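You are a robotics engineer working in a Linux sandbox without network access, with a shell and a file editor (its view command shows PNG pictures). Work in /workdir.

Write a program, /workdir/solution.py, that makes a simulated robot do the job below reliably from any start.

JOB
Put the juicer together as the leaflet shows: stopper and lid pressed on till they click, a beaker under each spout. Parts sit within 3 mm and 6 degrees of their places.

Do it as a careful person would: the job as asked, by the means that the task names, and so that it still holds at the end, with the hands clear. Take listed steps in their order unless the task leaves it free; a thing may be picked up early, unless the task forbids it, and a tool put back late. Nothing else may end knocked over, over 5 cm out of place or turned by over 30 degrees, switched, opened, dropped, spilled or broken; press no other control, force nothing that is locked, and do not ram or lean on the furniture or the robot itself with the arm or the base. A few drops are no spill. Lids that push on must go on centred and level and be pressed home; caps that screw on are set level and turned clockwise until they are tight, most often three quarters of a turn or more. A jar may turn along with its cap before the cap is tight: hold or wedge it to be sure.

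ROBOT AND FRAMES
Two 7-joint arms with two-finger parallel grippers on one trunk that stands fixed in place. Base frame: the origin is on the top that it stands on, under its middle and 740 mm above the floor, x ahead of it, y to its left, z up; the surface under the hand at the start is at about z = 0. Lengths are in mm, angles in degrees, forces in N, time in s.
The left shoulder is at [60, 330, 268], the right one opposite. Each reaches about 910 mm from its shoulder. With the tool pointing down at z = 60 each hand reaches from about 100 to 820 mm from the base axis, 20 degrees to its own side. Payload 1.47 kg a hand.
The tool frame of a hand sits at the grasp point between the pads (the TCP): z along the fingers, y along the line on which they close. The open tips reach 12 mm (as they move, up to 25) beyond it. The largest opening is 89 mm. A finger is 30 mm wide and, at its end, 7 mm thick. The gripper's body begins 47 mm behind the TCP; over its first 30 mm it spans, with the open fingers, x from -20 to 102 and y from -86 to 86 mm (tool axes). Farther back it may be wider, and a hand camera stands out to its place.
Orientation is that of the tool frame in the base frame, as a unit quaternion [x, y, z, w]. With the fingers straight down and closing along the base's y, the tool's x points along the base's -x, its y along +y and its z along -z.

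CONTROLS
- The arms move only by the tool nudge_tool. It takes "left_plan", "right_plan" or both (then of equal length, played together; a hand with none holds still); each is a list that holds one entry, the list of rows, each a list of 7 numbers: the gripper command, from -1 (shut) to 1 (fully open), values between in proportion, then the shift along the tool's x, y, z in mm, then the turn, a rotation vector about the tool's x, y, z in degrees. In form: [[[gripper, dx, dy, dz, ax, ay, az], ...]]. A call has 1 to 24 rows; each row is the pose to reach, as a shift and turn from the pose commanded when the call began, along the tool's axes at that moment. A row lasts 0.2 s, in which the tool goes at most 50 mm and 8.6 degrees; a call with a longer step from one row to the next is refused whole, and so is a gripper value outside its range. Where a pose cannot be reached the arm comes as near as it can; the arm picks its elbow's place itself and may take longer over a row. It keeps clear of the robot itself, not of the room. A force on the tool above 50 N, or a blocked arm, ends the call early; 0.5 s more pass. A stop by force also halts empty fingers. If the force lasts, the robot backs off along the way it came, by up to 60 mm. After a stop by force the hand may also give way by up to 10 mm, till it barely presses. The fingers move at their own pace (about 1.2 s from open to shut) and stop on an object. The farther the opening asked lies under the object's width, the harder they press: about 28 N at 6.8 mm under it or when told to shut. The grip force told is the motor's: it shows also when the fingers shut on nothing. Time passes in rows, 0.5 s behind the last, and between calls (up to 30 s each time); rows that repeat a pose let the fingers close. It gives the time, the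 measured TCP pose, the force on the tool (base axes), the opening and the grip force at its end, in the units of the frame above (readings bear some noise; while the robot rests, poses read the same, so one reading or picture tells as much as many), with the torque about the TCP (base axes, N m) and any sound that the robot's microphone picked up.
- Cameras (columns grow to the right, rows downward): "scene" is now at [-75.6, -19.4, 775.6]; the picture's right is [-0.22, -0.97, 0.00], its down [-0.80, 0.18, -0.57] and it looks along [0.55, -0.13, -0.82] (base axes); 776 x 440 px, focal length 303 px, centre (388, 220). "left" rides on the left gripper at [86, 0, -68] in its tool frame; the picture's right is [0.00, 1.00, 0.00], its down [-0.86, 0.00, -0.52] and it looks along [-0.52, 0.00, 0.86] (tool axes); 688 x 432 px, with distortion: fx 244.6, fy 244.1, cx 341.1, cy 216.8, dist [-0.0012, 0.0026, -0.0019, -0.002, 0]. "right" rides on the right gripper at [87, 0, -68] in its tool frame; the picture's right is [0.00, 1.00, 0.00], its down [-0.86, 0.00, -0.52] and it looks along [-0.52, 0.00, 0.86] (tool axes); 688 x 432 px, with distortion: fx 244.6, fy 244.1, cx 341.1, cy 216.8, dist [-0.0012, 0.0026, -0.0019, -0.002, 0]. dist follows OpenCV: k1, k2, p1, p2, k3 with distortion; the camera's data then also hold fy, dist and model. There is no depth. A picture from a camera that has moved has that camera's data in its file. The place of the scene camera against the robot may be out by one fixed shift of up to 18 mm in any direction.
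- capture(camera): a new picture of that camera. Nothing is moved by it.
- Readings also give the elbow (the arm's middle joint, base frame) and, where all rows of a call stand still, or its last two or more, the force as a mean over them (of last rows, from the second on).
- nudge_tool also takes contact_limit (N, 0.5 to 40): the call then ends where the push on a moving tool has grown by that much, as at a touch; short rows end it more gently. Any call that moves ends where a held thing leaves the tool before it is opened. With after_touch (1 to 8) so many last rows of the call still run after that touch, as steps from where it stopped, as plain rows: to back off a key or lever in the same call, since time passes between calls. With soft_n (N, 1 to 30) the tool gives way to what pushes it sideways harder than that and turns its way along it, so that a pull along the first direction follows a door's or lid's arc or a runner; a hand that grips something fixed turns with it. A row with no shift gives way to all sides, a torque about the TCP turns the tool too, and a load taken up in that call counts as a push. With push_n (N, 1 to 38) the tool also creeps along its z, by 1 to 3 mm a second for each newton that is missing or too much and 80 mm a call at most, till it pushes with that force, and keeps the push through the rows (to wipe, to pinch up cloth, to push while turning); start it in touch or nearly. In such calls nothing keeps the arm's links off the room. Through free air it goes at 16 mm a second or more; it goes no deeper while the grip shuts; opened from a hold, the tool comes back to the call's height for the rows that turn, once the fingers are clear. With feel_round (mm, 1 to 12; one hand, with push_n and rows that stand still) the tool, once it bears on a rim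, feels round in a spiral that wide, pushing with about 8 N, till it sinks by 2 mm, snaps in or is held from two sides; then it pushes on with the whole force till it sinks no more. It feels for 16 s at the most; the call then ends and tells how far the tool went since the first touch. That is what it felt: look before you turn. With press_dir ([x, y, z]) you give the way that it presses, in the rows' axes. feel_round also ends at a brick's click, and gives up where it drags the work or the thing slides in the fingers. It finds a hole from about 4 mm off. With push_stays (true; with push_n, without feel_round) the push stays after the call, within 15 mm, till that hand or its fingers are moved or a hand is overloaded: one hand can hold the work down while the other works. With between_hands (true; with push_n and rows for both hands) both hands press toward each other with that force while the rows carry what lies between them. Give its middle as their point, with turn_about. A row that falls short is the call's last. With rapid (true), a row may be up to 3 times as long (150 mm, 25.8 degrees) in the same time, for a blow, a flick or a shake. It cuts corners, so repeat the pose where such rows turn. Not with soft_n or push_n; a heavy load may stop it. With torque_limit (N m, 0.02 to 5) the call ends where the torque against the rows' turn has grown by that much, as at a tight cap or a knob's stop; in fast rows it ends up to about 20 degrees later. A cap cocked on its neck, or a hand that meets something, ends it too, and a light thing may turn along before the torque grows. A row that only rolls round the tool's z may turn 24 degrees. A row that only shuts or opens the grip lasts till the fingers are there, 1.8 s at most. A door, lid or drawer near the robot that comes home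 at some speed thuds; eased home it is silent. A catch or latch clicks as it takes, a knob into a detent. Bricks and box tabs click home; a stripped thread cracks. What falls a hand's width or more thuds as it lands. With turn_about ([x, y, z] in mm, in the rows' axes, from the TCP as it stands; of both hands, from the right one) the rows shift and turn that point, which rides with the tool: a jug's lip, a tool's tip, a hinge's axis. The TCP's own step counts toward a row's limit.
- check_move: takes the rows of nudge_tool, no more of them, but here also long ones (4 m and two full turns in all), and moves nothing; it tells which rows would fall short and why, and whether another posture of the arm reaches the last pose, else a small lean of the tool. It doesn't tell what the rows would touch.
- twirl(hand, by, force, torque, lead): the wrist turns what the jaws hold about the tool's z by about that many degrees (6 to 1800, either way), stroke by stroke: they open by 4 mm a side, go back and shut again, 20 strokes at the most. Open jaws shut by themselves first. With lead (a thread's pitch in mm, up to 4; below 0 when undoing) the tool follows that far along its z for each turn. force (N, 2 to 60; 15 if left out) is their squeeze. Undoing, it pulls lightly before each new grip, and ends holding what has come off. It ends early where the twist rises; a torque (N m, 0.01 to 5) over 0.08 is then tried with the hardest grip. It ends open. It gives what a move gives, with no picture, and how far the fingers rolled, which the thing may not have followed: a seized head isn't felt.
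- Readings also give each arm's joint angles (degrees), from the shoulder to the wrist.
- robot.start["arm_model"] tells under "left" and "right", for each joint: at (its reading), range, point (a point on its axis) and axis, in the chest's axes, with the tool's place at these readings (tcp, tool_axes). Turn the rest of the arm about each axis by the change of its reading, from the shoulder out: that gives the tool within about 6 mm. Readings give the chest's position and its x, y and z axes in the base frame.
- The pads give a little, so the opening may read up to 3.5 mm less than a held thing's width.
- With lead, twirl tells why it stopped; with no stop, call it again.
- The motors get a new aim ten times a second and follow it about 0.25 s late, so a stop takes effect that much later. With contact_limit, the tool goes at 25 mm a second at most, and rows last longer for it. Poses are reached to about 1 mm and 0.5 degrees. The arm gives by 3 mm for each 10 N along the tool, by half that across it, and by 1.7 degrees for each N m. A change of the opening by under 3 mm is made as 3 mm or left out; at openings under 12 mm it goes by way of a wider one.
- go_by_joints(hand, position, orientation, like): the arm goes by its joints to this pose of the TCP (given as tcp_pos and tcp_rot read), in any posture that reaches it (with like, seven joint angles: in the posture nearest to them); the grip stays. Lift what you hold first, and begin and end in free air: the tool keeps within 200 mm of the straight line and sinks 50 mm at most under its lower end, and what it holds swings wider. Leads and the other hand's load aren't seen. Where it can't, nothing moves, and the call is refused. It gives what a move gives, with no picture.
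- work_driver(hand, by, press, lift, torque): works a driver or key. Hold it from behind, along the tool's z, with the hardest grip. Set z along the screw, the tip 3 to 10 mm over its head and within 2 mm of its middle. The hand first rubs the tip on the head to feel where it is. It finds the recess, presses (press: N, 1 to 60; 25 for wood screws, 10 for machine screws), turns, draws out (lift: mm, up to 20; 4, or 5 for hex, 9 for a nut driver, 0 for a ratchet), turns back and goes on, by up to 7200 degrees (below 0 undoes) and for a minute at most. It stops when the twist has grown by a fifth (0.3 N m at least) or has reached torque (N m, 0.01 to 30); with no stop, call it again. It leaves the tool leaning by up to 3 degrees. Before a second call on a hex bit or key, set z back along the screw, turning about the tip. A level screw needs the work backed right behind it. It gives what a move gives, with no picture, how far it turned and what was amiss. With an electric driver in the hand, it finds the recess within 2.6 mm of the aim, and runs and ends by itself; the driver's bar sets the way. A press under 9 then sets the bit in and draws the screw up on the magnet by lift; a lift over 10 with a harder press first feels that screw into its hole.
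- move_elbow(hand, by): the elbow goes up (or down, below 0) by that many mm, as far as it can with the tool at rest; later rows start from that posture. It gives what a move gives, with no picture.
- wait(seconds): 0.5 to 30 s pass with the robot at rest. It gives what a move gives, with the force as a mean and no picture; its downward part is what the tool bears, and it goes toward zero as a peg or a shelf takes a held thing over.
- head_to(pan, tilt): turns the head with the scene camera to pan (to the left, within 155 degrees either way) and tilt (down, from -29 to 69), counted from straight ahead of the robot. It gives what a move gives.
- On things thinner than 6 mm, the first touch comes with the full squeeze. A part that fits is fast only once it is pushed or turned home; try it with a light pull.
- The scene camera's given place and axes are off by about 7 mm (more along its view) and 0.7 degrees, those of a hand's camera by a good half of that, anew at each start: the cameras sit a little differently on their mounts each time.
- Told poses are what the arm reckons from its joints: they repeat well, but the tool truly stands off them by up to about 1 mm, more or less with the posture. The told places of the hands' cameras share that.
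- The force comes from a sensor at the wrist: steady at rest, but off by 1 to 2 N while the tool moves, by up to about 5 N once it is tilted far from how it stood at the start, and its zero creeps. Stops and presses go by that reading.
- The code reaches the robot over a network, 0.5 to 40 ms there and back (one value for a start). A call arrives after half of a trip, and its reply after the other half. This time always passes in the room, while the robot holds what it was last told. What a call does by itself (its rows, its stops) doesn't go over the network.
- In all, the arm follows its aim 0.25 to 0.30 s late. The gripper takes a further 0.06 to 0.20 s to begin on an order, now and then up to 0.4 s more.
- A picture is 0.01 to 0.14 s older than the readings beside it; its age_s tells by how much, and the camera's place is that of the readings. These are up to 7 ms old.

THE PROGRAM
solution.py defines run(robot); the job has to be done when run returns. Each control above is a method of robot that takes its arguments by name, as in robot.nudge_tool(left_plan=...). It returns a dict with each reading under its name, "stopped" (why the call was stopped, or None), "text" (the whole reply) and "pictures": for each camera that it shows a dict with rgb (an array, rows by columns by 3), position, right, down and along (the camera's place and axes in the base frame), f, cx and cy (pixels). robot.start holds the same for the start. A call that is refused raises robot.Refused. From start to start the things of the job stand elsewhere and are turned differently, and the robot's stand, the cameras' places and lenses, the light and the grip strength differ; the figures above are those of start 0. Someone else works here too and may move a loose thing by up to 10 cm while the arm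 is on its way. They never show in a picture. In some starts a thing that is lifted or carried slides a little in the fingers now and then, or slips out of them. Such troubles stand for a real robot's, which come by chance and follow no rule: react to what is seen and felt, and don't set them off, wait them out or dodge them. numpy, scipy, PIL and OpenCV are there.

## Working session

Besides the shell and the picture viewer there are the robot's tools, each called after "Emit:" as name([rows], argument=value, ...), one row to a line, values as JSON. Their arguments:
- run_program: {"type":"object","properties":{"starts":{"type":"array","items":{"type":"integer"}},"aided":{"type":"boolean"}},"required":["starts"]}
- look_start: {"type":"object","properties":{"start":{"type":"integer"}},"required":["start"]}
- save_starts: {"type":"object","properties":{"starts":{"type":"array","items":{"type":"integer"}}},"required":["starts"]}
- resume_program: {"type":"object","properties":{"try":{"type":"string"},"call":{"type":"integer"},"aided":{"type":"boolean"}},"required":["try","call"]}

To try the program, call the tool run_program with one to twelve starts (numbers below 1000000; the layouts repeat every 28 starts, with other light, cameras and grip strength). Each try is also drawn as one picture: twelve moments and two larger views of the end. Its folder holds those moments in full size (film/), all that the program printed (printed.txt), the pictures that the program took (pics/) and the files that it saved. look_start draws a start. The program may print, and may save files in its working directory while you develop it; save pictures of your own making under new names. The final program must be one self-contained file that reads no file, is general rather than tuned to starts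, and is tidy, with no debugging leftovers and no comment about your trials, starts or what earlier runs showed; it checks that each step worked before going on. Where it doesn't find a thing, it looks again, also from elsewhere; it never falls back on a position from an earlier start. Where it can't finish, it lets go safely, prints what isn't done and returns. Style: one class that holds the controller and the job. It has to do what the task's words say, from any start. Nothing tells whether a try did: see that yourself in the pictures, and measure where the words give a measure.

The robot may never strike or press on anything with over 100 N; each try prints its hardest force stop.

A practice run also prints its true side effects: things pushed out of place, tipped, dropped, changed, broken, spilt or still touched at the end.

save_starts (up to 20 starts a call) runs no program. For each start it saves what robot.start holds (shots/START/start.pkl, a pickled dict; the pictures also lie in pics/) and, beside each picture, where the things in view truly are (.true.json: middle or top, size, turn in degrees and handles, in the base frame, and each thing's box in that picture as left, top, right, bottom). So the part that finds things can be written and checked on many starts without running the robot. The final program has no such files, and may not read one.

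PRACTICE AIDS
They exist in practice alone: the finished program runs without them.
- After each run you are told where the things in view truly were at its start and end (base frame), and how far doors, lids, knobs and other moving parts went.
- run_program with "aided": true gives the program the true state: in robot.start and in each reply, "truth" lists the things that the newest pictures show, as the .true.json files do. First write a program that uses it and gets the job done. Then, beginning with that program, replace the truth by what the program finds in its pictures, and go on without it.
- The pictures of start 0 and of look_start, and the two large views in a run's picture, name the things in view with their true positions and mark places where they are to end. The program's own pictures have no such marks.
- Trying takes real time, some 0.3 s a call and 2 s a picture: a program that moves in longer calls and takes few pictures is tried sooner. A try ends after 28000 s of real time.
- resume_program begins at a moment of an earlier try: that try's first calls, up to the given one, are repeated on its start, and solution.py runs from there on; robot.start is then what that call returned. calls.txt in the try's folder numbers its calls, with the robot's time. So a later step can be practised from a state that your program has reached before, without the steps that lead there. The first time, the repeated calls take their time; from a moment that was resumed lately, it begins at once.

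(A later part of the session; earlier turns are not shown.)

```bash
cd /workdir && cat src/a_geom.py && sed -n 1,260p src/b_model.py
```

```text
"""Puts the juicer together as its leaflet shows.

The hand cameras find the parts by their colours and outlines. Every part is looked at again before it is
taken, in the hand, and in its seat. Grasps are chosen by reach and by the room round the hand.
Lengths are in mm, angles in degrees, and poses are 4 x 4 matrices in the base frame.
"""
from contextlib import suppress
from functools import lru_cache
from itertools import product
from types import SimpleNamespace as Record

import cv2
import numpy as np
from scipy import linalg, ndimage
from scipy.spatial.transform import Rotation


# ---------------------------------------------------------------- poses

def pose(position=(0, 0, 0), turn=(0, 0, 0)):
    """Pose(s) from a position and a rotation vector."""
    position, turn = np.broadcast_arrays(np.asarray(position, float), np.asarray(turn, float))
    result = np.zeros(position.shape[:-1] + (4, 4))
    result[..., :3, :3] = Rotation.from_rotvec(turn.reshape(-1, 3), degrees=True).as_matrix().reshape(
        turn.shape + (3,))
    result[..., :3, 3] = position
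    result[..., 3, 3] = 1
    return result


def upright(x=0, y=0, z=0, yaw=0):
    x, y, z, yaw = np.broadcast_arrays(x, y, z, yaw)
    return pose(np.stack([x, y, z], -1), np.stack([0 * yaw, 0 * yaw, yaw], -1))


def raised(frame, height):
    return upright(z=height) @ frame


def inverse(frame):
    return np.linalg.inv(frame)


def twist(frame):
    """Position and rotation vector of a pose, as six numbers."""
    return np.r_[frame[:3, 3], Rotation.from_matrix(frame[:3, :3]).as_rotvec(degrees=True)]


def carry(frame, points):
    """Points given in a frame (or in each of several), seen from outside."""
    return points @ np.swapaxes(frame[..., :3, :3], -1, -2) + frame[..., None, :3, 3]


def level_axes(frame, point):
    """The base's axes at a point, seen from a frame."""
    return inverse(frame) @ pose(point)


def yaw_of(frame):
    return np.degrees(np.arctan2(frame[..., 1, 0], frame[..., 0, 0]))


def tilt_of(frame):
    return np.degrees(np.arccos(np.clip(frame[2, 2], -1, 1)))


def wrap(angle, period=360):
    return (angle + period / 2) % period - period / 2


def norm(vectors):
    return np.linalg.norm(vectors, axis=-1)


def in_lots(items, size):
    return [items[start:start + size] for start in range(0, len(items), size)]


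def circle(radius, z, x=0, y=0, count=36):
    angle = np.linspace(0, 2 * np.pi, count, endpoint=False)
    return np.c_[x + radius * np.cos(angle), y + radius * np.sin(angle), np.full(count, z)]


def corners(box):
    return np.array([[x, y, z] for x in box[0:2] for y in box[2:4] for z in box[4:6]], float)


# ---------------------------------------------------------------- the parts

def shape(lathes, boxes=(), spots=(), flanks=(), lines=()):
    """A part as turned profiles (x, y, [(radius, height), ...]), boxes, and spots of colour when it stands or lies."""
    walls = [(x, y, *a, *b) for x, y, profile in lathes for a, b in zip(profile, profile[1:])]
    rings = [(x, y, *point) for x, y, profile in lathes for point in dict.fromkeys(profile) if point[0]]
    lines = list(lines) + [(c[i], c[i | bit]) for c in map(corners, boxes)
                           for i in range(8) for bit in (1, 2, 4) if not i & bit]
    return Record(walls=walls, rings=rings, lines=lines, boxes=list(boxes), spots=spots, flanks=flanks or spots)


def streak(start, end, count):
    return np.linspace(start, end, count)


# A part's frame stands under its axis. The tower of the base, the key of the bowl and the tab of the lid
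# lie along +y, the juice spout along +x and the wipers of the cage along x.
SHAPES = {
    'base': shape([(0, 0, [(73, 0), (74, 82), (65.5, 118), (65.5, 126), (61.5, 126), (58.6, 118), (0, 118)]),
                   (0, 0, [(6.6, 118), (6.6, 148), (0, 148)])],
                  [(-17, 17, 66, 87.7, 118, 198), (-15, 15, 74, 86, 20, 118)],
                  [('red', circle(35, 119, count=16)), ('dark', streak((-12, 83, 199), (12, 83, 199), 8))]),
    'bowl': shape([(0, 0, [(8.3, 4), (54.4, 4), (56.4, 62), (59.5, 62), (57.8, 0)]),
                   (87, 0, [(10.5, 27), (10.5, 40.2), (7.8, 40.2), (7.8, 27)])],
                  [(-4.5, 4.5, 59.4, 75.3, 8, 54.7), (-105, -59.4, -15, 15, 9, 31)],
                  [('dark', streak((-70, 0, 32), (-100, 0, 32), 6)), ('dark', streak((0, 65, 55), (0, 71, 55), 3)),
                   ('dark', streak((66, 0, 28), (102, 0, 28), 6)), ('glass', circle(30, 5, count=12))]),
    'stopper': shape([(0, 0, [(0, 0), (6, 0), (6.5, 10), (10.9, 10), (10.8, 25.5), (0, 25.5)])],
                     spots=[('orange', circle(6, 26, count=8)), ('orange', circle(11.2, 18, count=8))]),
    'cage': shape([(0, 0, [(53.4, 55), (53.6, 71), (50.3, 71), (49.3, 55)]),
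                   (0, 0, [(51.5, 0), (53, 8.7), (46.9, 8.7), (46.7, 0)])],
                  spots=[('white', circle(52, 71.1, count=24))]
                  + [('orange', streak((x, 0, 14), (x, 0, 50), 12)) for x in (-50, 50)],
                  lines=[carry(upright(yaw=yaw), np.array([(50, y, 12), (50, y, 52)]))
                         for yaw in range(0, 360, 60) for y in (-3.5, 3.5)]),
    'strainer': shape([(0, 0, [(31.2, 0), (47.6, 65.8), (47.7, 85), (43.8, 85), (44, 65.8), (29.3, 0)])],
                      spots=[('brown', circle(45.7, 85.1))]),
    'auger': shape([(0, 0, [(0, 0), (23.4, 0), (36, 52), (8.9, 72), (9, 96.5), (0, 98)])],
                   spots=[('dark', circle(24, 62, count=16))]),
    'lid': shape([(0, 0, [(64.5, 0), (60.1, 52.6), (0, 52.6)]),
                  (0, -28, [(23.1, 52.6), (23.2, 115), (20.7, 115)])],
                 [(-4.5, 4.5, 64, 75.6, 4, 22)],
                 [('red', streak((0, 67, 22.1), (0, 73, 22.1), 4)), ('glass', circle(45, 53, count=12))]),
    'pusher': shape([(0, 0, [(0, 0), (18.1, 0), (19.4, 60), (24.8, 60), (24.5, 77.3), (0, 77.3)])],
                    spots=[('dark', circle(r, z, count=12)) for r, z in ((20, 78), (25, 68), (19.5, 25))]),
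    'beaker': shape([(0, 0, [(0, 0), (25.6, 0), (28.6, 100), (25.8, 100), (23, 4), (0, 4)])],
                    spots=[('white', circle(27.2, 100.1))], flanks=[('white', circle(29, z)) for z in (30, 70)]),
    'holder': shape([], [(-22.5, 22.5, -22.5, 22.5, 0, 16)], [('white', circle(16, 16.1, count=12))]),
    'leaflet': shape([], [(0, 1, -210, 210, 0, 301)]),
}

# The outline of the wide open fingers in the tool's frame, by which a hand camera is set true.
SHAPES['fingers'] = shape([], lines=[np.multiply(line, (1, side, 1)) for side in (-1, 1) for line in (
    [(-14.5, 44.5, 8), (-14.5, 44.5, -23)], [(-12, 44.5, 10.2), (12, 44.5, 10.2)], [(15, 52, 10), (15, 52, -3)],
    [(15, 52.8, -7), (15, 52.8, -26)], [(-15, 48, -28.4), (-15, 51, -28.4)])])

# The circle by which a part is first spotted: its height and radius, and a colour and the radius it shows at.
MARKS = {
    'base': (126, 65, 'red', 35), 'bowl': (4, 54.4, 'glass', 30), 'stopper': (25.5, 10.8, 'orange', 6),
    'cage': (71, 52, 'white', 52), 'strainer': (85, 45.7, 'brown', 45.7), 'auger': (52, 36, 'dark', 24),
    'lid': (52.6, 60, 'glass', 45), 'pusher': (77.3, 24.5, 'dark', 16), 'beaker': (100, 27.2, 'white', 27.2),
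    'holder': (16, 24, 'white', 16),
}

# What a hand has to keep clear of: tubes (x, y, inner and outer radius, z from, to) and boxes.
SOLIDS = {
    'base': ([(0, 0, 0, 74, 0, 92), (0, 0, 0, 71, 92, 108), (0, 0, 0, 67, 108, 126), (0, 0, 0, 7, 126, 148)],
             [(-17, 17, 66, 88, 20, 198), (-25, 25, -86, -66, 20, 66)]),
    'bowl': ([(0, 0, 55.5, 59.5, 0, 62), (0, 0, 0, 58, 0, 4), (87, 0, 0, 10.5, 27, 40)],
             [(-4.5, 4.5, 59, 75.5, 8, 55), (-105, -59, -15, 15, 9, 31), (59, 107, -9.5, 9.5, 8.5, 27.5)]),
    'stopper': ([(0, 0, 0, 11, 0, 26)], []),
    'cage': ([(0, 0, 49.5, 53.6, 0, 71)], []),
    'strainer': ([(0, 0, 43.8, 47.7, 50, 85), (0, 0, 0, 43, 28, 50), (0, 0, 0, 37, 0, 28)], []),
    'auger': ([(0, 0, 0, 9, 70, 98), (0, 0, 0, 24, 60, 70), (0, 0, 0, 37, 0, 60)], []),
    'lid': ([(0, -28, 0, 23.2, 52, 115), (0, 0, 0, 63, 0, 52.6)], [(-4.5, 4.5, 60, 76, 0, 22)]),
    'pusher': ([(0, 0, 0, 25, 60, 78), (0, 0, 0, 19.5, 0, 60)], []),
    'beaker': ([(0, 0, 25.6, 28.6, 0, 100)], []),
    'holder': ([], [(-22.5, 22.5, -22.5, 22.5, 0, 16)]),
    'leaflet': ([], [(-4, 170, -212, 212, -3, 305)]),
    'column': ([(0, 0, 0, 80, 0, 210)], []),
    'post': ([(0, 0, 0, 47, 0, 105), (0, 0, 0, 26, 105, 800)], []),
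}


def hold(height, depth, gaps, leans, radius=0, y=0):
    """A way to hold a part: across it, or by a pinch at some radius, with the hand leaning either way from its axis.

    The gaps are the width between the pads and the openings to come and to leave with.
    """
    return Record(at=(0, y, height), depth=depth, width=gaps[0], come=gaps[1], leave=gaps[2],
                  leans=sorted({side * lean for lean in leans for side in (-1, 1)}), radii=sorted({-radius, radius}))


# How a part is taken.
GRIPS = {
    'bowl': hold(52, 20, (5.5, 24, 17), (0, 15), radius=56.7),
    'stopper': hold(19, 13, (21.5, 40, 31), (0, 15, 30, 45)),
    'cage': hold(63, 16, (6, 22, 16), (0, 10), radius=50.7),
    'strainer': hold(77, 16, (6, 22, 16), (0, 8), radius=44.4),
    'auger': hold(88, 19, (18, 38, 30), (0, 15, 30, 45, 65, 85)),
    'lid': hold(100, 30, (47, 68, 60), (0, 15, 30, 45, 65), y=-28),
    'pusher': hold(69, 26, (49, 68, 62), (0, 15, 30, 45, 65)),
    'beaker': hold(87, 26, (56, 74, 68), (0, 15, 30, 45, 60, 75)),
}

# And how when it has fallen over.
FALLEN_GRIPS = {
    'stopper': [hold(17, 0, (21.5, 42, 34), (60,)), hold(22, 8, (21.5, 42, 31), (75, 90, 105)),
                hold(9.5, 12, (21.5, 42, 34), (150,))],
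    'cage': [hold(63, 16, (7.5, 26, 20), (0, 15, 30, 45), radius=50.7),
             hold(6, 14, (8, 26, 20), (150, 165, 180), radius=49.5)],
    'strainer': [hold(77, 16, (7.5, 26, 20), (0, 15, 30, 45), radius=44.4),
                 hold(6, 20, (71, 89, 85), range(60, 166, 15))],
    'auger': [hold(88, 19, (18, 38, 30), range(30, 106, 15)), hold(45, 20, (72, 89, 85), range(45, 136, 15))],
    'pusher': [hold(69, 22, (49, 68, 62), range(30, 106, 15)), hold(30, 20, (38, 60, 52), range(60, 151, 15))],
    'beaker': [hold(80, 26, (56, 76, 68), range(30, 91, 15)), hold(40, 26, (54, 76, 68), range(45, 151, 15))],
}

# How a part that has fallen over can lie: two points (radius, height) of its outline that touch the table.
LYING = {
    'stopper': [((10.9, 10), (10.8, 25.5)), ((10.8, 25.5), (0, 25.5))],
    'cage': [((53, 9), (53.6, 71))],
    'strainer': [((31.2, 0), (47.6, 65.8)), ((47.7, 85), (0, 85))],
    'auger': [((23.4, 0), (37, 50)), ((37, 50), (9, 96))],
    'pusher': [((18.1, 0), (24.8, 60)), ((24.5, 77.3), (0, 77.3))],
    'beaker': [((25.6, 0), (28.6, 100))],
}

# How a thing is pushed: the opening, the force at which the hand gives up, and how far the hand gives way.
# A round thing is pushed with the corners of both finger tips, so far behind its axis and so high.
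PUSHES = {'beaker': Record(opening=28, force=6, lag=0, behind=26.2, height=50),
          'base': Record(opening=18, force=36, lag=10, behind=76.1, height=55),
          'holder': Record(opening=0, force=15, lag=0)}
PUSH_LEANS = np.array([-50, -40, -30, -20, -10, -3, 3, 12, 25, 40, 55, 70])
RIB = 12.5                                      # how far the rib under the tower stands out from the base
SHOVE = 44                                      # how far a thing may be pushed out of the way

# The leaflet's steps: the part, what it sits on and where, and from how high above that it goes down.
STEPS = (
    ('bowl', 'base', (0, 0, 118), 97), ('stopper', 'bowl', (87, 0, 30), 45), ('cage', 'bowl', (0, 0, 5), 80),
    ('strainer', 'bowl', (0, 0, 5.3), 92), ('auger', 'base', (0, 0, 123), 105), ('lid', 'bowl', (0, 0, 57.5), 63),
    ('pusher', 'lid', (0, -28, 54.5), 78), ('beaker', 'base', (112.7, 0, 0), 90),
    ('beaker', 'base', (-112.7, 0, 0), 90),
)
LEANING = pose((0, 0, 4), (0, 30, 0))           # a leaflet's sheet, from the middle of its lower edge
MIDDLE = (340, 0)                               # where both hands reach well
PICK_RISE = 90                                  # from how high a hand comes down on a part
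TRIES = ((0, 0), (0, 0), (1.5, 0), (-1.5, 0), (0, 1.5), (0, -1.5))      # shifts to try if a part does not go in
SHOWS = 0.42                                    # the fit from which a part counts as seen
SURVEY = ((450, 90, -90), (450, 380, -90), (450, 690, -90), (330, 720, 90), (330, 400, 90), (330, 60, 90))
SNAP_TRAVEL = {'stopper': 3, 'lid': 3}          # how far above home a part may rest before it clicks
LET_DOWN = {'cage': 4, 'strainer': 4, 'pusher': 8}      # and how far it is let go, as the fingers get no lower
LAID_DOWN = {'stopper': 8}                      # the same where it is laid on its side

# The map of the table: its cells, and the height taken for what cannot be seen past.
GROUND = np.s_[-150:800:10, -1250:1000:10]
CLUTTER_TOP = 280

# After what turn about its axis a part looks the same again; the others are round.
PERIOD = {'base': 360, 'bowl': 360, 'lid': 360, 'cage': 180, 'holder': 90}

# Limits of log brightness, log red over green and log blue over green, all against the table's.
COLOURS = {
    'table': ((-0.9, 0.35), (-0.05, 0.045), (-0.07, 0.04)),
    'white': ((-0.45, 1), (0.025, 0.2), (0.035, 0.2)),
    'glass': ((-0.9, -0.25), (-0.03, 0.11), (0.055, 0.22)),
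    'dark': ((-4, -0.75), (-0.04, 0.3), (-0.06, 0.3)),
    'red': ((-4, -0.6), (0.42, 3), (-0.2, 0.3)),
    'orange': ((-1.4, 0.1), (0.36, 1.2), (-3, -0.22)),
    'brown': ((-1.7, -0.35), (0.13, 0.54), (-0.7, -0.06)),
}

# How far off a pose may be: three shifts and three turns.
JITTER = (0.4, 0.4, 0.4, 0.06, 0.06, 0.06)      # a told camera pose, from picture to picture
MOUNT = (5, 5, 5, 0.4, 0.4, 0.4)                # a camera on its mount
FINGERS = (0.2, 0.2, 0.4, 0.1, 0.1, 0.1)        # the open fingers in the tool's frame
STANDING = (10, 10, 0.01, 0.01, 0.01, 10)       # a part on the table
KNOWN = (1, 1, 0.01, 0.01, 0.01, 0.5)           # a part that was measured before
BUILT = (1, 1, 0.01, 0.01, 0.01, 0.12)          # the juicer, measured many times
RIDING = (0.6, 0.6, 0.01, 0.01, 0.01, 0.6)      # one of its parts against the others
SEATED = (2, 2, 2, 1.5, 1.5, 3)                 # a part that was just let go
GRIPPED = (0.8, 0.5, 0.8, 0.7, 0.8, 1)          # a part in the fingers, about the middle of the grip
SLID = (4, 0.6, 4, 1.5, 5, 4)                   # the same after it has slid
SWUNG = (6, 0.6, 6, 2, 25, 8)                   # and after it has swung round
MOVED = (45, 45, 0.01, 0.01, 0.01, 15)          # the juicer after someone has moved it
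ASKEW = (8, 8, 10, 10, 10, 10)                  # a part that fell onto its seat

HANDS = {'right': -1, 'left': 1}                # and the side that each is on
OTHER = {'right': 'left', 'left': 'right'}
HEADINGS = np.arange(0, 360, 15)
WIDE = 89                                       # the largest opening
CAMERA = np.array([[86, 0, -68]])               # in the tool's frame
WRIST = 247                                     # behind the TCP
JOINT_MARGINS = np.array([5, 5, 5, 4, 20, 6, 22])
JOINT_LEVERS = np.array([10, 10, 6, 8, 5, 6, 2.5])      # mm of the hand's way for each degree
LINK_RADII = np.array([56] * 2 + [54] * 3 + [68] + [52] * 2 + [44] * 3 + [52] + [50, 45, 42])
SWINGING, LOWER_ARM = np.s_[3:], np.s_[5:]      # which of those may meet things, and the robot itself
ROOMY = 12                                      # with less room than this, a hand feels its way
SLACKS = (0, 2, 3.5)                            # by how much distances may be cut in a tight spot
UNFIT = 100                                     # the cost of what cannot be done

# How a part is pressed home with the finger tips: the opening, the height of its top and the hand's headings.
PRESSES = {'stopper': (0, 25.5, HEADINGS), 'lid': (54, 52.6, np.array([-100, -90, -80, 80, 90, 100]))}


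@lru_cache(maxsize=None)
def part_points(kind):
    """Points round the outside of a part."""
    tubes, boxes = SOLIDS[kind]
    return np.vstack([circle(outer, z, x, y, 16) for x, y, _, outer, z0, z1 in tubes for z in np.linspace(z0, z1, 3)]
                     + [corners(box) for box in boxes])


def middle(kind, frame):
    """The point half way up a part's axis."""
    return frame[..., :3, 3] + frame[..., :3, 2] * part_points(kind)[:, 2].max() / 2


def on_table(kind, frame):
    return middle(kind, frame)[2] < 100


def has_fallen(thing):
    return thing.kind in LYING and tilt_of(thing.pose) > 20 and on_table(thing.kind, thing.pose)


def grips_for(part):
    return FALLEN_GRIPS[part.kind] if has_fallen(part) else [GRIPS[part.kind]]


def beaker_places(base):
    return base @ pose([offset for kind, _, offset, _ in STEPS if kind == 'beaker'])


def lying_poses(kind):
    """The poses in which a part can lie on the table with its middle over the origin."""
    for (r0, z0), (r1, z1) in LYING.get(kind, ()):
        frame = pose(turn=(0, np.degrees(np.arctan2(z1 - z0, r1 - r0)), 0))
        yield upright(-middle(kind, frame)[0], 0, -frame[2, :3] @ (r0, 0, z0)) @ frame


def distance(points, kind, frame, far=100):
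    """Distance of points from a part, up to a limit; below zero inside."""
    tubes, boxes = SOLIDS[kind]
    local = (points - frame[:3, 3]) @ frame[:3, :3]
    near = ((local > part_points(kind).min(0) - far) & (local < part_points(kind).max(0) + far)).all(-1)
    x, y, z = local[near].T.astype(np.float32)
    gaps = [[np.maximum(np.hypot(x - cx, y - cy) - outer, inner - np.hypot(x - cx, y - cy) if inner else -99),
             np.maximum(z0 - z, z - z1)] for cx, cy, inner, outer, z0, z1 in tubes]
    gaps += [[np.maximum(low - v, v - high) for v, low, high in zip((x, y, z), box[::2], box[1::2])] for box in boxes]
    result = np.full(near.shape, float(far))
    result[near] = np.min([np.sqrt(sum(np.maximum(g, 0) ** 2 for g in gap)) + np.minimum(np.max(gap, 0), 0)
                           for gap in gaps], 0)
    return result


# ---------------------------------------------------------------- the hand

def tip_reach(gap):
```

```bash
cd /workdir && sed -n 260,410p src/b_model.py; cat dev/t41.py; cat dev/t63.py
```

```text
def tip_reach(gap):
    """How far the finger tips stand beyond the TCP."""
    return 55 * np.sqrt(1 - ((gap / 2 - 9) / 55) ** 2) - 30


def finger_boxes(gap, tip=None):
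    half, tip = gap / 2, tip or tip_reach(gap)
    right = [(half, half + 8, tip - 17, tip), (half, half + 10, tip - 40, tip - 17),
             (half, half + 26, tip - 62, tip - 40), (half, half + 44, tip - 85, tip - 62)]
    return [(-15, 15, *sorted((side * a, side * b)), z0, z1) for a, b, z0, z1 in right for side in (-1, 1)]


def box_points(box, spacing):
    """Points all over a box's faces."""
    axes = [np.linspace(low, high, int(np.ceil((high - low) / spacing)) + 1) for low, high in zip(box[::2], box[1::2])]
    points = np.stack(np.meshgrid(*axes), -1).reshape(-1, 3)
    return points[((points == box[::2]) | (points == box[1::2])).any(1)]


def hand_points(gap, tip=None, spacing=15):
    """Points all over the fingers, the gripper's body, the camera and its bracket, in the tool's frame."""
    housing = [(-22, 22, -54, 54, -75, -46), (-38, 38, -50, 50, -150, -75), (-60, -38, -19, 19, -118, -75),
               (76, 112, -23, 23, -100, -60), (38, 100, -20, 20, -150, -100)]
    return np.vstack([box_points(box, spacing) for box in finger_boxes(gap, tip)]
                     + [box_points(box, 1.3 * spacing) for box in housing])


def tool_pose(position, heading, lean=0):
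    """The tool pointing down with its camera looking along a heading; a lean above zero lifts the camera."""
    lean = np.multiply.outer(lean, (0, 1, 0))
    return pose(position) @ upright(yaw=heading) @ pose(turn=lean) @ pose(turn=(0, 180, 0))


def grasps(part):
    """A part's grasps, by lean and radius and then by heading.

    Each has the tool and the grip's middle in the part's frame, and a cost. The lid's tab should be in view.
    """
    grip = part.grip
    lean, radius, heading = (table.ravel() for table in np.meshgrid(grip.leans, grip.radii, HEADINGS, indexing='ij'))
    pinches = pose(grip.at) @ upright(yaw=heading) @ upright(y=radius)
    tools = pinches @ tool_pose((0, 0, 0), 0, lean) @ upright(z=grip.depth / 2 - tip_reach(grip.width))
    if grip is GRIPS['stopper']:
        tools = raised(tools, 5 * (abs(lean) > 40)) @ upright(z=-2 * (abs(lean) > 40))
    costs = (wrap(lean, 180) / 30) ** 2 * (grip is GRIPS[part.kind] or len(grip.radii) > 1)
    costs += 2.5 * (1 + np.sin(np.radians(heading))) * (part.kind == 'lid')
    return Record(tools=tools, pinches=pinches, leans=lean, costs=costs)


def ways_out(tools, pinches, depth, rise):
    """Ways from grips to where the hand hovers, each as six shifts of which the fourth is clear of the place.

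    They begin along the part's axis, back along the tool, and to either side.
    """
    lift = np.array([0, 0, 6.0])
    clear = lift + np.stack([pinches[:, :3, 2] * (depth + 12), tools[:, :3, 2] * -45,
                             pinches[:, :3, 0] * 55, pinches[:, :3, 0] * -55])
    hover = np.maximum(clear + lift, [-np.inf, -np.inf, rise])
    return np.stack([0 * clear, 0 * clear + lift, (lift + clear) / 2, clear, (clear + hover) / 2, hover], 2)


def pushes(kind, end, headings, lengths):
    """Pushes of a round thing along headings, each with all leans: its poses before and after, and the tool's after."""
    push, frames = PUSHES[kind], upright(*end[:2, 3], 0, headings)[:, None]
    starts = frames @ upright(x=-np.reshape(lengths, (-1, 1))) @ inverse(frames) @ end
    side = np.sign(PUSH_LEANS)
    tools = (frames @ upright(-push.behind, 0, push.height) @ tool_pose((0, 0, 0), 90 + 90 * side, PUSH_LEANS)
             @ upright(-12 * side, 0, 3 - tip_reach(push.opening)))
    return np.repeat(starts[:, 0], len(side), 0), np.tile(end, (tools[..., 0, 0].size, 1, 1)), np.vstack(tools)


# ---------------------------------------------------------------- the arms

def read_arm(start, hand):
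    model = start['arm_model'][hand]
    chest = pose(start['chest position'])
    chest[:3, :3] = np.transpose(start['chest axes'])
    tool = pose(model['tcp'])
    tool[:3, :3] = Rotation.from_matrix(np.transpose(model['tool_axes'])).as_matrix()
    axes = np.array(model['axis']) @ chest[:3, :3].T
    arm = Record(at=np.array(model['at']), limits=np.array(model['range']), tool=chest @ tool,
                 points=carry(chest, np.array(model['point'])), axes=axes / norm(axes)[:, None])
    arm.foot = upright(*arm.points[0, :2])
    arm.parking = tool_pose((250, HANDS[hand] * 740, 420), HANDS[hand] * 150)
    arm.waiting = link_spheres(arm, solve(arm, arm.parking[None])[0])[0]
    return arm


def forward(arm, joints):
    """For rows of joint angles: the tool's pose, and a point and the axis of each joint."""
    frame, points, axes = np.tile(np.eye(4), (len(joints), 1, 1)), [], []
    for point, axis, angle in zip(arm.points, arm.axes, (joints - arm.at).T):
        points.append(carry(frame, point[None])[:, 0])
        axes.append(frame[:, :3, :3] @ axis)
        frame = frame @ pose(point, angle[:, None] * axis) @ pose(-point)
    return frame @ arm.tool, np.stack(points, 1), np.stack(axes, 1)


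def solve(arm, targets):
    """Joint angles that reach tool poses with the elbow straight up, and by how much they miss."""
    wrist = targets[:, :3, 3] - WRIST * targets[:, :3, 2] - arm.points[0]
    bearing = np.degrees(np.arctan2(wrist[:, 1], wrist[:, 0]))
    heading = np.degrees(np.arctan2(targets[:, 1, 1], targets[:, 0, 1])) - 90
    joints = np.tile([0, 0, 0, 100, 0, 80, 0.], (len(targets), 1))
    sense = np.sign(arm.axes[0, 2])
    joints[:, 0], joints[:, 6] = sense * bearing, wrap(sense * (bearing - heading) + 180)
    free = [0, 1, 3, 4, 5, 6]
    for _ in range(16):
        tool, points, axes = forward(arm, joints)
        turn = Rotation.from_matrix(targets[:, :3, :3] @ np.swapaxes(tool[:, :3, :3], 1, 2)).as_rotvec()
        error = np.c_[targets[:, :3, 3] - tool[:, :3, 3], 200 * turn]
        effect = np.concatenate([np.cross(axes, tool[:, None, :3, 3] - points), 200 * axes], 2)[:, free]
        step = np.degrees(np.linalg.solve(effect @ np.swapaxes(effect, 1, 2) + 100 * np.eye(6),
                                          effect @ error[..., None])[..., 0])
        joints[:, free] += step / np.maximum(1, abs(step).max(1) / 25)[:, None]
    joints[:, 6] = wrap(joints[:, 6])
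    return joints, norm(error)


def strain(arm, joints, miss):
    """A cost for postures that are stretched, out of reach or near a joint's end."""
    room = np.minimum(joints - arm.limits[:, 0], arm.limits[:, 1] - joints) - JOINT_MARGINS
    stretch = np.maximum(1 - joints[:, 3] / 70, 0)
    return UNFIT * ((miss > 1) | (room < 0).any(1)) + 3 * (np.maximum(1 - room / 15, 0) ** 2).sum(1) + 6 * stretch


def postures_round(arm, tool):
    """Joint angles that put the tool above and beside a pose, drawn into the arm's reach or, the last, well in."""
    shifts = np.vstack([np.outer([50, 110, 180, 260], (0, 0, 1)), circle(60, 30, count=6), circle(110, 140, count=6),
                        np.outer([430, 500] - tool[2, 3], (0, 0, 1))])
    tools = pose(shifts) @ tool
    wrist = tools[:, :3, 3] - WRIST * tools[:, :3, 2] - arm.points[0]
    out, most = norm(wrist[:, :2]), np.sqrt(np.maximum(680 ** 2 - wrist[:, 2] ** 2, 9e4))
    most[-2:] = 380
    tools[:, :2, 3] += wrist[:, :2] * (np.clip(out, 260, most) / out - 1)[:, None]
    joints, miss = solve(arm, tools)
    within = ((joints > arm.limits[:, 0] + 2) & (joints < arm.limits[:, 1] - 2)).all(1)
    return joints[within & (miss < 1) & (tools[:, 2, 3] < 520)]


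def link_spheres(arm, joints):
    """Centres of the spheres, of LINK_RADII, that stand for an arm from shoulder to flange."""
    tool, points, axes = forward(arm, joints)
    shoulder, upper, elbow, wrist = points[:, 1], points[:, 2], points[:, 3], points[:, 4]
    centres = [shoulder + side * axes[:, 1] for side in (-40, 40)]
    centres += [shoulder + share * (upper - shoulder) for share in (0.3, 0.55, 0.8)] + [elbow]
    forearm = axes[:, 4] * np.sign((arm.points[4] - arm.points[3]) @ arm.axes[4])
    centres += [wrist - back * forearm for back in (300, 240, 180, 120, 60, 0)]
    centres += [tool[:, :3, 3] - back * tool[:, :3, 2] for back in (WRIST, 205, 165)]
    return np.stack(centres, 1)

import pickle,sys,numpy as np
np.set_printoptions(precision=1,suppress=True,linewidth=200,legacy='1.25')
run,a,b=sys.argv[1],int(sys.argv[2]),int(sys.argv[3])
P,L=pickle.load(open(f'/workdir/runs/{run}/log.pkl','rb'))
for l in L:
    if a<=l[0]<=b: print(l[0],l[1][0],l[6][:3,3],'err',l[3],'F',np.array(l[5]))
from dv import *
np.set_printoptions(precision=1,legacy='1.25')
for kind in sys.argv[1].split(','):
  rows=[]
  for f in sorted(sum([glob.glob(f'/workdir/runs/{r}_*/log.pkl') for r in sys.argv[2:]],[])):
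    P,L=pickle.load(open(f,'rb'))
    for a,b in zip(P,P[1:]):
        if a['held'] and a['held'][0]==kind and not b['held']:
            fit=[x for x in b.get('fits',[]) if x[0]==kind]; held=[x for x in a.get('fits',[]) if x[0]==kind]
            before=[t for k,t in b['things'] if k==kind]
            if not fit or not held or before[0][2,3]<100: continue
            bs=[x for x in b['fits'] if x[0]=='base']; 
            if not bs: continue
            base=bs[0][1]
            H=held[-1][1]; T=a['tool']
            out=(T[:3,3]-H[:3,3])*(1,1,0); out/=norm(out); cam=T[:3,0]*(1,1,0); cam/=norm(cam)
            e=middle(kind,fit[0][1])-base[:3,3]
            tilt=np.degrees([H[:3,2]@out,H[:3,2]@cam])
            rows.append([e@out,e@cam]); print(kind,f.split('/')[3],np.array(rows[-1]),'tilt held',tilt,'side',round(float(T[:3,1]@out)), 'lean',round(float(tilt_of(T)-180)))
  print(np.mean(rows,0),np.std(rows,0))
```

```bash
cd /workdir && ls -d runs/027* && for d in runs/027_start224 runs/027_start226 runs/027_start231 runs/027_start232 runs/027_start251; do echo == $d; grep -n -A14 "^.*shift " $d/dbg.txt | cut -c1-220 | head -60; done
```

```text
runs/027_start224
runs/027_start225
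runs/027_start226
runs/027_start227
runs/027_start228
runs/027_start230
runs/027_start231
runs/027_start232
runs/027_start234
runs/027_start235
runs/027_start236
runs/027_start251
== runs/027_start224
18:[40] shift 132 [(223, array([ 7.2, 23.9])), (289, array([12.7, 42.1])), (203, array([ 2.9, 24.8])), (260, array([ 5.2, 43.7])), (194, array([-1.4, 25. ])), (223, array([-2.5, 43.9])), (190, array([-5.7, 24.3])), (193,
19-[45] track base l [45] fit 0.80 w 1181 [-0.6  0.8  0.   0.  -0.   0.1]
20-[46] track base l [46] fit 0.79 w 1181 [-0.  0.  0. -0. -0. -0.]
21-[51] LANDED left [-2.9  0.4  0.1 -0.7 -0.5 -0. ] [ 37.2  15.    3.  114.3   7.5  39.4 -32.1] None
22-[52] LANDED left [-2.7  0.3  0.1 -0.6 -0.6 -0.1] [ 37.2  15.    3.  114.3   7.5  39.3 -32.2] None
23-[54] LANDED left [ 1.  -1.2 -0.3  0.2 -0.1 -0.1] [  1.9   2.1 -20.5  94.9   5.2  78.  -69.1] [-18.3   2.1   0.   94.7   4.5  78.2 -68.7]
24-[84] recognise holder 0.83@[ 439.  -290.2    8. ]t0
25-[84] survey wall [745, 995] {'right': array([ 4. , -0.6,  0.1,  0.1, -0.3, -0.3]), 'left': array([ 1.7, -0.9,  4.3, -0.2, -0.5, -0.1])}
26-[84]      base 0.78@[ 531.2 -149.8   99. ]t0 73.1 next [0.09]
27-[84]      stopper 0.90@[ 369.5 -198.4   13. ]t0 -0.0 next []
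28-[84]      strainer 0.87@[456.3  32.5  42.5]t0 -0.0 next []
29-[84]      beaker 0.86@[ 245.  -569.5   50. ]t0 0.0 next [0.2, 0.26, 0.43, 0.25]
30-[84]      beaker 0.74@[415.5 293.1  50. ]t0 -0.0 next [0.2, 0.26, 0.43, 0.25]
31-[84]      auger 0.74@[264.9 278.6  49. ]t0 -0.0 next [0.24, 0.24]
32-[84]      pusher 0.73@[418.9 175.7  39. ]t0 0.0 next [0.25, 0.17, 0.18]
--
38:[84] shift 113 [(202, array([ 7.3, 23.9])), (289, array([12.8, 42.1])), (204, array([ 3. , 24.8])), (268, array([ 5.3, 43.7])), (203, array([-1.4, 25. ])), (229, array([-2.4, 43.9])), (187, array([-5.7, 24.3])), (198,
39-[88] track base l [88] fit 0.60 w 1054 [-0.6 -0.4  0.  -0.   0.  -0. ]
40-[89] track base l [89] fit 0.59 w 1072 [ 0.  -0.   0.  -0.   0.   0.8]
41-[92] LANDED left [ 4.7 12.6 -1.1  1.1  0.   0.3] [ 39.   36.    0.2  94.6   9.3  43.8 126.2] None
42-[132] recognise holder 0.84@[ 439.5 -290.1    8. ]t0
43-[132] survey wall [745, 995] {'right': array([ 4.1, -0.7,  0.1,  0. , -0.3, -0.3]), 'left': array([ 1.7, -0.8,  4.3, -0.1, -0.5, -0.1])}
44-[132]      base 0.75@[ 534.8 -172.1   99. ]t0 71.4 next [0.1]
45-[132]      stopper 0.89@[ 369.7 -198.4   13. ]t0 -0.0 next []
46-[132]      strainer 0.86@[456.4  32.7  42.5]t0 -0.0 next []
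47-[132]      beaker 0.82@[ 245.3 -569.7   50. ]t0 0.0 next [0.44, 0.26, 0.25, 0.31]
48-[132]      auger 0.76@[264.8 278.5  49. ]t0 -0.0 next [0.23, 0.3]
49-[132]      cage 0.70@[278.   41.6  35.5]t0 115.1 next [0.11, 0.11, 0.13]
50-[132]      beaker 0.69@[415.5 293.1  50. ]t0 -0.0 next [0.44, 0.26, 0.25, 0.31]
51-[132]      pusher 0.67@[418.6 175.9  39. ]t0 -0.0 next [0.32, 0.18, 0.27]
52-[132]      bowl 0.65@[ 234.7 -371.8   31. ]t0 111.0 next [0.18, 0.16, 0.14]
== runs/027_start226
16:[29] shift 339 [(256, array([24. , -6.8])), (45, array([ 42.3, -12.1])), (124, array([-10.2,  22.8])), (116, array([-18. ,  40.2])), (125, array([-14. ,  20.7])), (119, array([-24.7,  36.4])), (126, array([-17.4,  18.
17-[32] route right 89.1 [(17, 83), (156, 16), (6, 21)]
18-[38] track base r [38] fit 0.86 w 1403 [ 0.1 -0.6  0.  -0.  -0.  -0.4]
19-[39] track base r [39] fit 0.86 w 1403 [ 0.  -0.1  0.  -0.  -0.  -0. ]
20-[42] LANDED right [-4.6  2.9  2.6  0.5  0.3  0.5] [ 90.  -32.4  -3.5 175.3 -35.7  48.3 129.4] None
21-[45] route right 91.7 [(6, 25), (73, 41), (13, 79)]
22-[75] recognise holder
23-[75] survey wall [745, 995] {'right': array([ 4.1,  4.3, -9.9, -0.3,  0.5,  0.1]), 'left': array([-2.4, -1. , -5.7,  0.1,  0.6, -0.1])}
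24-[75]      base 0.82@[ 234.8 -156.5   99. ]t0 -14.3 next []
25-[75]      strainer 0.85@[431.9  23.2  42.5]t0 0.0 next []
26-[75]      stopper 0.83@[ 351.5 -286.1   13. ]t0 -0.0 next [-0.11, -0.43]
27-[75]      beaker 0.82@[ 335.7 -706.2   50. ]t0 -0.0 next [0.19, 0.35, 0.15, 0.4]
28-[75]      beaker 0.82@[ 600.4 -218.2   50. ]t0 0.0 next [0.19, 0.35, 0.15, 0.4]
29-[75]      pusher 0.72@[379.3 134.2  39. ]t0 -0.0 next [0.29, 0.22, 0.26]
30-[75]      auger 0.71@[169.   71.8  49. ]t0 -0.0 next [0.26, 0.24]
--
36:[75] shift 5 []
37-[75] plan bowl taking [  2.3 241.9] setting [0. 0.]
38-[75]   -> right 2.7 lean -15 True
39-[80] track bowl r [80] fit 0.68 w 1806 [ 0.5  0.  -0.   0.   0.   0.3]
40-[83] track bowl r [83] fit 0.65 w 1783 [ 0.5 -0.2 -0.   0.   0.  -0.9]
41-[88] held bowl gap 6.0 first 0.92 [ 0.1  0.5 -0.   0.1 -0.8 -0.1]
42-[92] held bowl gap 6.0 steady 0.82 [-0.1 -0.1  0.  -0.9 -0.2  0.3]
43-[92] carry bowl 0.4 turn 0 [-0.  0. 38.] [-0.  0. 38.]
44-[97] held bowl gap 6.0 steady 0.82 [-0.8  0.2  0.  -0.  -0.  -0. ]
45-[97] track base r [97] fit 0.88 w 1357 [ 0.7  0.3  0.  -0.  -0.   0.3]
46-[102] set bowl short [-0.1  0.5  0.2] [0.4, 0.3, -1.7]
47-[107] track base r [107] fit 0.82 w 1156 [ 0.2 -0.1  0.  -0.  -0.  -0. ]
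48-[107] track bowl r [107] fit 0.74 w 1636 [ 0.5 -0.4 -0.6  0.  -0.4 -0.1]
49-[107] sits bowl 1 [ 0.3 -0.3 -0.6] tilt 0.4 turn -0.1
50-[107] == done bowl clock 233.5 real 622 cpu 87
== runs/027_start231
15:[30] shift 250 [(470, array([-14.7,  20.3])), (761, array([-25.8,  35.6])), (473, array([-18. ,  17.4])), (771, array([-31.6,  30.6])), (473, array([-20.7,  14. ])), (768, array([-36.4,  24.7])), (460, array([-22.8,  
16-[34] feeling [ 119.1 -600.3  170.1] 7.9
17-[35] feeling [ 108.  -581.5  159.3] 7.9
18-[36] feeling [  98.5 -562.1  148.1] 7.9
19-[38] track base r [38] fit 0.61 w 811 [-0.2 -0.4  0.   0.   0.   0.4]
20-[39] track base r [39] fit 0.60 w 804 [ 0.2 -0.4  0.   0.  -0.   0.4]
21-[42] LANDED right [-4.4 -6.7  3.3 -0.8  0.6 -0.4] [-86.7 -20.   -0.4 166.8  30.5  53.8  34.5] None
22-[45] feeling [ 104.7 -576.4  156.3] 7.9
23-[46] feeling [ 115.2 -595.6  167.3] 7.9
24-[47] feeling [ 128.4 -614.1  178. ] 7.9
25-[78] recognise holder 0.12@[  66.6 -303.1    8. ]t0 0.19@[  63.8 -369.1    8. ]t0
26-[78] survey wall [745, 895] {'right': array([  1.3,   0.2, -13.4,   0.1,  -0.2,  -0.2]), 'left': array([ 0.9,  2.6,  2.3, -0.4,  0.1,  0.2])}
27-[78]      base 0.81@[ 240.6 -461.8   99. ]t0 125.8 next []
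28-[78]      stopper 0.94@[ 453.5 -518.4   13. ]t0 -0.0 next []
29-[78]      strainer 0.86@[ 417.9 -344.7   42.5]t0 0.0 next []
--
39:[78] shift 6 []
40-[78] plan bowl taking [ 11.2 313.2] setting [  0.  309.3]
41-[78]   -> right 11.2 lean 0 True
42-[83] track bowl r [83] fit 0.70 w 1527 [ 0.5  0.5 -0.   0.  -0.   0.2]
43-[86] track bowl r [86] fit 0.70 w 1458 [ 0.5  0.7 -0.  -0.   0.   0.3]
44-[91] held bowl gap 5.5 first 0.91 [ 0.7  0.7  0.4 -0.8 -0.1  0.2]
45-[93] STOPPED nudge_tool stopped in row 7 (right hand): the held thing left the tool; the commanded pose is now the measured one [ 265.2 -754.5  102.3]
46-[93] TROUBLE the bowl did not come away
47-[96] LANDED right [ 0.2  0.2 -0.1 -0.1 -0.1 -0. ] [-56.7  -1.7 -19.9 115.2  -0.6  66.3 103.6] [-76.8  -1.5   0.  115.   -0.   66.5 103.2]
48-[102] recognise bowl 0.69@[ 216.6 -783.7   31. ]t0 0.69@[ 216.6 -783.7   31. ]t0
49:[102] shift 3 []
50-[102] plan bowl taking [ 14.4 315.2] setting [  0.  309.3]
51-[102]   -> right 14.4 lean 0 True
52-[105] track bowl r [105] fit 0.68 w 1623 [ 0.6 -0.5 -0.  -0.  -0.  -0.4]
53-[108] track bowl r [108] fit 0.67 w 1620 [ 0.2  0.  -0.   0.  -0.  -0.3]
54-[113] held bowl gap 5.5 first 0.90 [ 0.5  0.4 -0.6 -0.4 -0.6 -0.7]
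55-[117] held bowl gap 5.5 steady 0.59 [ 0.  -0.2  0.4 -0.9 -0.3  0. ]
56-[117] held bowl gap 5.5 SLID 0.77 [-0.  -0.   0.2 -1.5 -0.2 -0.1]
57-[117] carry bowl 0.4 turn 0 [-0.  0. 38.] [-0.  0. 38.]
58-[121] held bowl gap 5.5 steady 0.81 [-0.4 -0.1 -0.3 -0.2  0.   0.2]
59-[121] track base r [121] fit 0.76 w 1202 [ 0.6 -0.1  0.  -0.   0.   0.1]
60-[126] set bowl short [ 0.4 -0.3  0. ] [-0.1, 0.1, -1.3]
61-[131] track base r [131] fit 0.77 w 1012 [-0.9 -0.4  0.  -0.   0.  -0. ]
62-[131] track bowl r [131] fit 0.74 w 1506 [-1.2 -1.1 -0.1 -0.  -0.4 -0.4]
63-[131] sits bowl 1 [-0.3 -0.6 -0.1] tilt 0.4 turn -0.3
== runs/027_start232
17:[28] shift 106 [(11, array([25. ,  0.4])), (8, array([44. ,  0.7])), (11, array([24.5,  4.7])), (8, array([43.2,  8.3])), (10, array([23.4,  8.9])), (8, array([41.1, 15.7])), (107, array([-4.7, 24.5])), (107, array([-
18-[32] track base l [32] fit 0.63 w 686 [ 2.5  0.5  0.   0.  -0.   0. ]
19-[33] track base l [33] fit 0.66 w 697 [ 0.6  0.6 -0.   0.  -0.   0.6]
20-[72] recognise holder 0.15@[ 63. 293.   8.]t0 0.16@[104.5 315.4   8. ]t0 0.16@[181.3 319.5   8. ]t0
21-[72] survey wall [745, 995] {'right': array([-1.7, -1.2,  5. , -0.1, -0.1,  0.1]), 'left': array([ 0. ,  2.1, -7.5,  0. , -0.2, -0. ])}
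22-[72]      base 0.83@[281.4 155.4  99. ]t0 -27.1 next []
23-[72]      strainer 0.83@[461.9 334.7  42.5]t0 -0.0 next []
24-[72]      beaker 0.81@[437.  468.6  50. ]t0 0.0 next [0.3, 0.39, 0.38, 0.34]
25-[72]      stopper 0.80@[ 443.6 -392.5   13. ]t0 -0.0 next [-0.31, -0.28]
26-[72]      beaker 0.79@[ 282.1 -283.3   50. ]t0 -0.0 next [0.3, 0.39, 0.38, 0.34]
27-[72]      auger 0.75@[303.  464.8  49. ]t0 0.0 next [0.22, 0.28]
28-[72]      cage 0.68@[241.7 324.7  35.5]t0 84.9 next [0.23, 0.08, 0.11]
29-[72]      bowl 0.68@[273.8 -97.6  31. ]t0 -9.4 next [0.18, 0.19, 0.06]
30-[72]      lid 0.63@[ 507.4 -233.9   57.5]t0 -42.7 next [0.23, 0.18]
31-[72]      pusher 0.61@[142.3 429.5  39. ]t0 -0.0 next [0.12, 0.24, 0.17]
--
34:[72] shift 9 []
35-[72] plan bowl taking [2. 0.] setting [0. 0.]
36-[72]   -> left 0.0 lean 0 True
37-[75] track bowl l [75] fit 0.69 w 1609 [ 1.1  0.5 -0.   0.  -0.   0.4]
38-[78] track bowl l [78] fit 0.61 w 1579 [ 0.5  0.5  0.   0.  -0.   0.2]
39-[83] held bowl gap 5.5 first 0.86 [ 0.1 -0.3  0.5 -0.4 -1.  -0.3]
40-[87] held bowl gap 5.5 steady 0.53 [-0.1 -0.1 -0.1 -0.8  0.   0.1]
41-[87] held bowl gap 5.5 SLID 0.68 [-4.7  0.  -0.6 -1.4  0.4 -5.5]
42-[87] held bowl gap 5.5 slid 0.71 [-3.9 -0.2  0.7 -1.9  1.4 -5.4]
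43-[87] carry bowl 0.0 turn 0 [-0.  0. 38.] [-0.  0. 38.]
44-[91] held bowl gap 5.5 steady 0.66 [-0.   0.1  0.3 -0.2  0.1 -0.2]
45-[91] held bowl gap 5.5 slid 0.68 [ 0.1  0.   0.5 -0.2  0.2 -0.1]
46-[91] held bowl gap 5.5 slid 0.67 [-0.1 -0.   0.5 -0.3  0.1 -0.2]
47-[91] track base l [91] fit 0.90 w 1061 [ 0.8  0.2  0.  -0.   0.   0.1]
48-[95] set bowl short [ 0.4 -0.4  2.1] [1.6, -0.1, -2.1]
== runs/027_start251
15:[29] shift 34 [(111, array([ 16.3, -18.9])), (121, array([ 28.7, -33.3])), (112, array([ 19.4, -15.8])), (127, array([ 34.1, -27.8])), (114, array([ 21.8, -12.2])), (133, array([ 38.4, -21.5])), (115, array([23.6, -8.
16-[34] track base r [34] fit 0.79 w 1229 [-0.1 -0.1  0.  -0.  -0.   0.3]
17-[35] track base r [35] fit 0.78 w 1229 [ 0.  0.  0. -0. -0.  0.]
18-[38] LANDED right [  6.3 -11.3   3.9  -0.6  -0.5  -0.4] [  -0.9   28.     2.3  104.     9.3   55.5 -134.9] None
19-[70] recognise holder
20-[70] survey wall [745, 995] {'right': array([ 3.2,  5. , -1.7,  0.1,  0.2, -0.5]), 'left': array([-0.7, -0.3, -2.9,  0.4,  0.1, -0.3])}
21-[70]      base 0.78@[ 536.4 -219.5   99. ]t0 178.6 next []
22-[70]      strainer 0.87@[413.7 -62.2  42.5]t0 0.0 next []
23-[70]      beaker 0.83@[ 286.  -635.3   50. ]t0 0.0 next [0.19, 0.22, 0.12, 0.12]
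24-[70]      stopper 0.83@[ 240.5 -243.7   13. ]t0 -0.0 next [-0.07, -0.4]
25-[70]      beaker 0.77@[492.2 166.1  50. ]t0 -0.0 next [0.19, 0.22, 0.12, 0.12]
26-[70]      auger 0.74@[299.7 163.5  49. ]t0 0.0 next [0.29, 0.22]
27-[70]      pusher 0.70@[402.  143.4  39. ]t0 -0.0 next [0.35, 0.25, 0.17]
28-[70]      lid 0.69@[ 468.8 -538.9   57.5]t0 -16.7 next [0.22, 0.2]
29-[70]      bowl 0.67@[ 267.4 -456.5   31. ]t0 93.0 next [0.17, 0.19, 0.21]
--
33:[70] shift 6 []
34-[70] plan bowl taking [  2.  306.8] setting [0.  1.1]
35-[70]   -> right 2.0 lean 0 True
36-[75] track bowl r [75] fit 0.67 w 1529 [ 0.5  0.5 -0.   0.  -0.  -0.2]
37-[78] track bowl r [78] fit 0.69 w 1447 [ 0.2  0.  -0.   0.   0.   0.1]
38-[83] held bowl gap 5.6 first 0.93 [-0.7 -0.  -0.9 -0.1 -0.9 -0.9]
39-[87] held bowl gap 5.2 steady 0.67 [ 0.2 -0.3  0.2 -1.  -0.   0. ]
40-[87] held bowl gap 5.2 SLID 0.85 [ 0.1 -0.1  0.  -1.7  0.1 -0.1]
41-[87] carry bowl 0.0 turn 0 [-0.  0. 38.] [-0.  0. 38.]
42-[91] held bowl gap 5.2 steady 0.85 [-0.9  0.7  0.   0.1 -0.1 -0.1]
43-[91] track base r [91] fit 0.76 w 848 [ 0.9  0.2 -0.   0.   0.  -0. ]
44-[96] set bowl short [ 0.2 -0.3 -0.5] [-0.8, -0.5, -1.0]
45-[101] track base r [101] fit 0.76 w 1115 [ 0.2 -0.4 -0.  -0.   0.   0.2]
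46-[101] track bowl r [101] fit 0.83 w 1438 [ 0.6 -0.4 -1.1  0.  -0.3 -0.4]
47-[101] sits bowl 1 [ 0.4 -0.1 -1.1] tilt 0.3 turn -0.6
```

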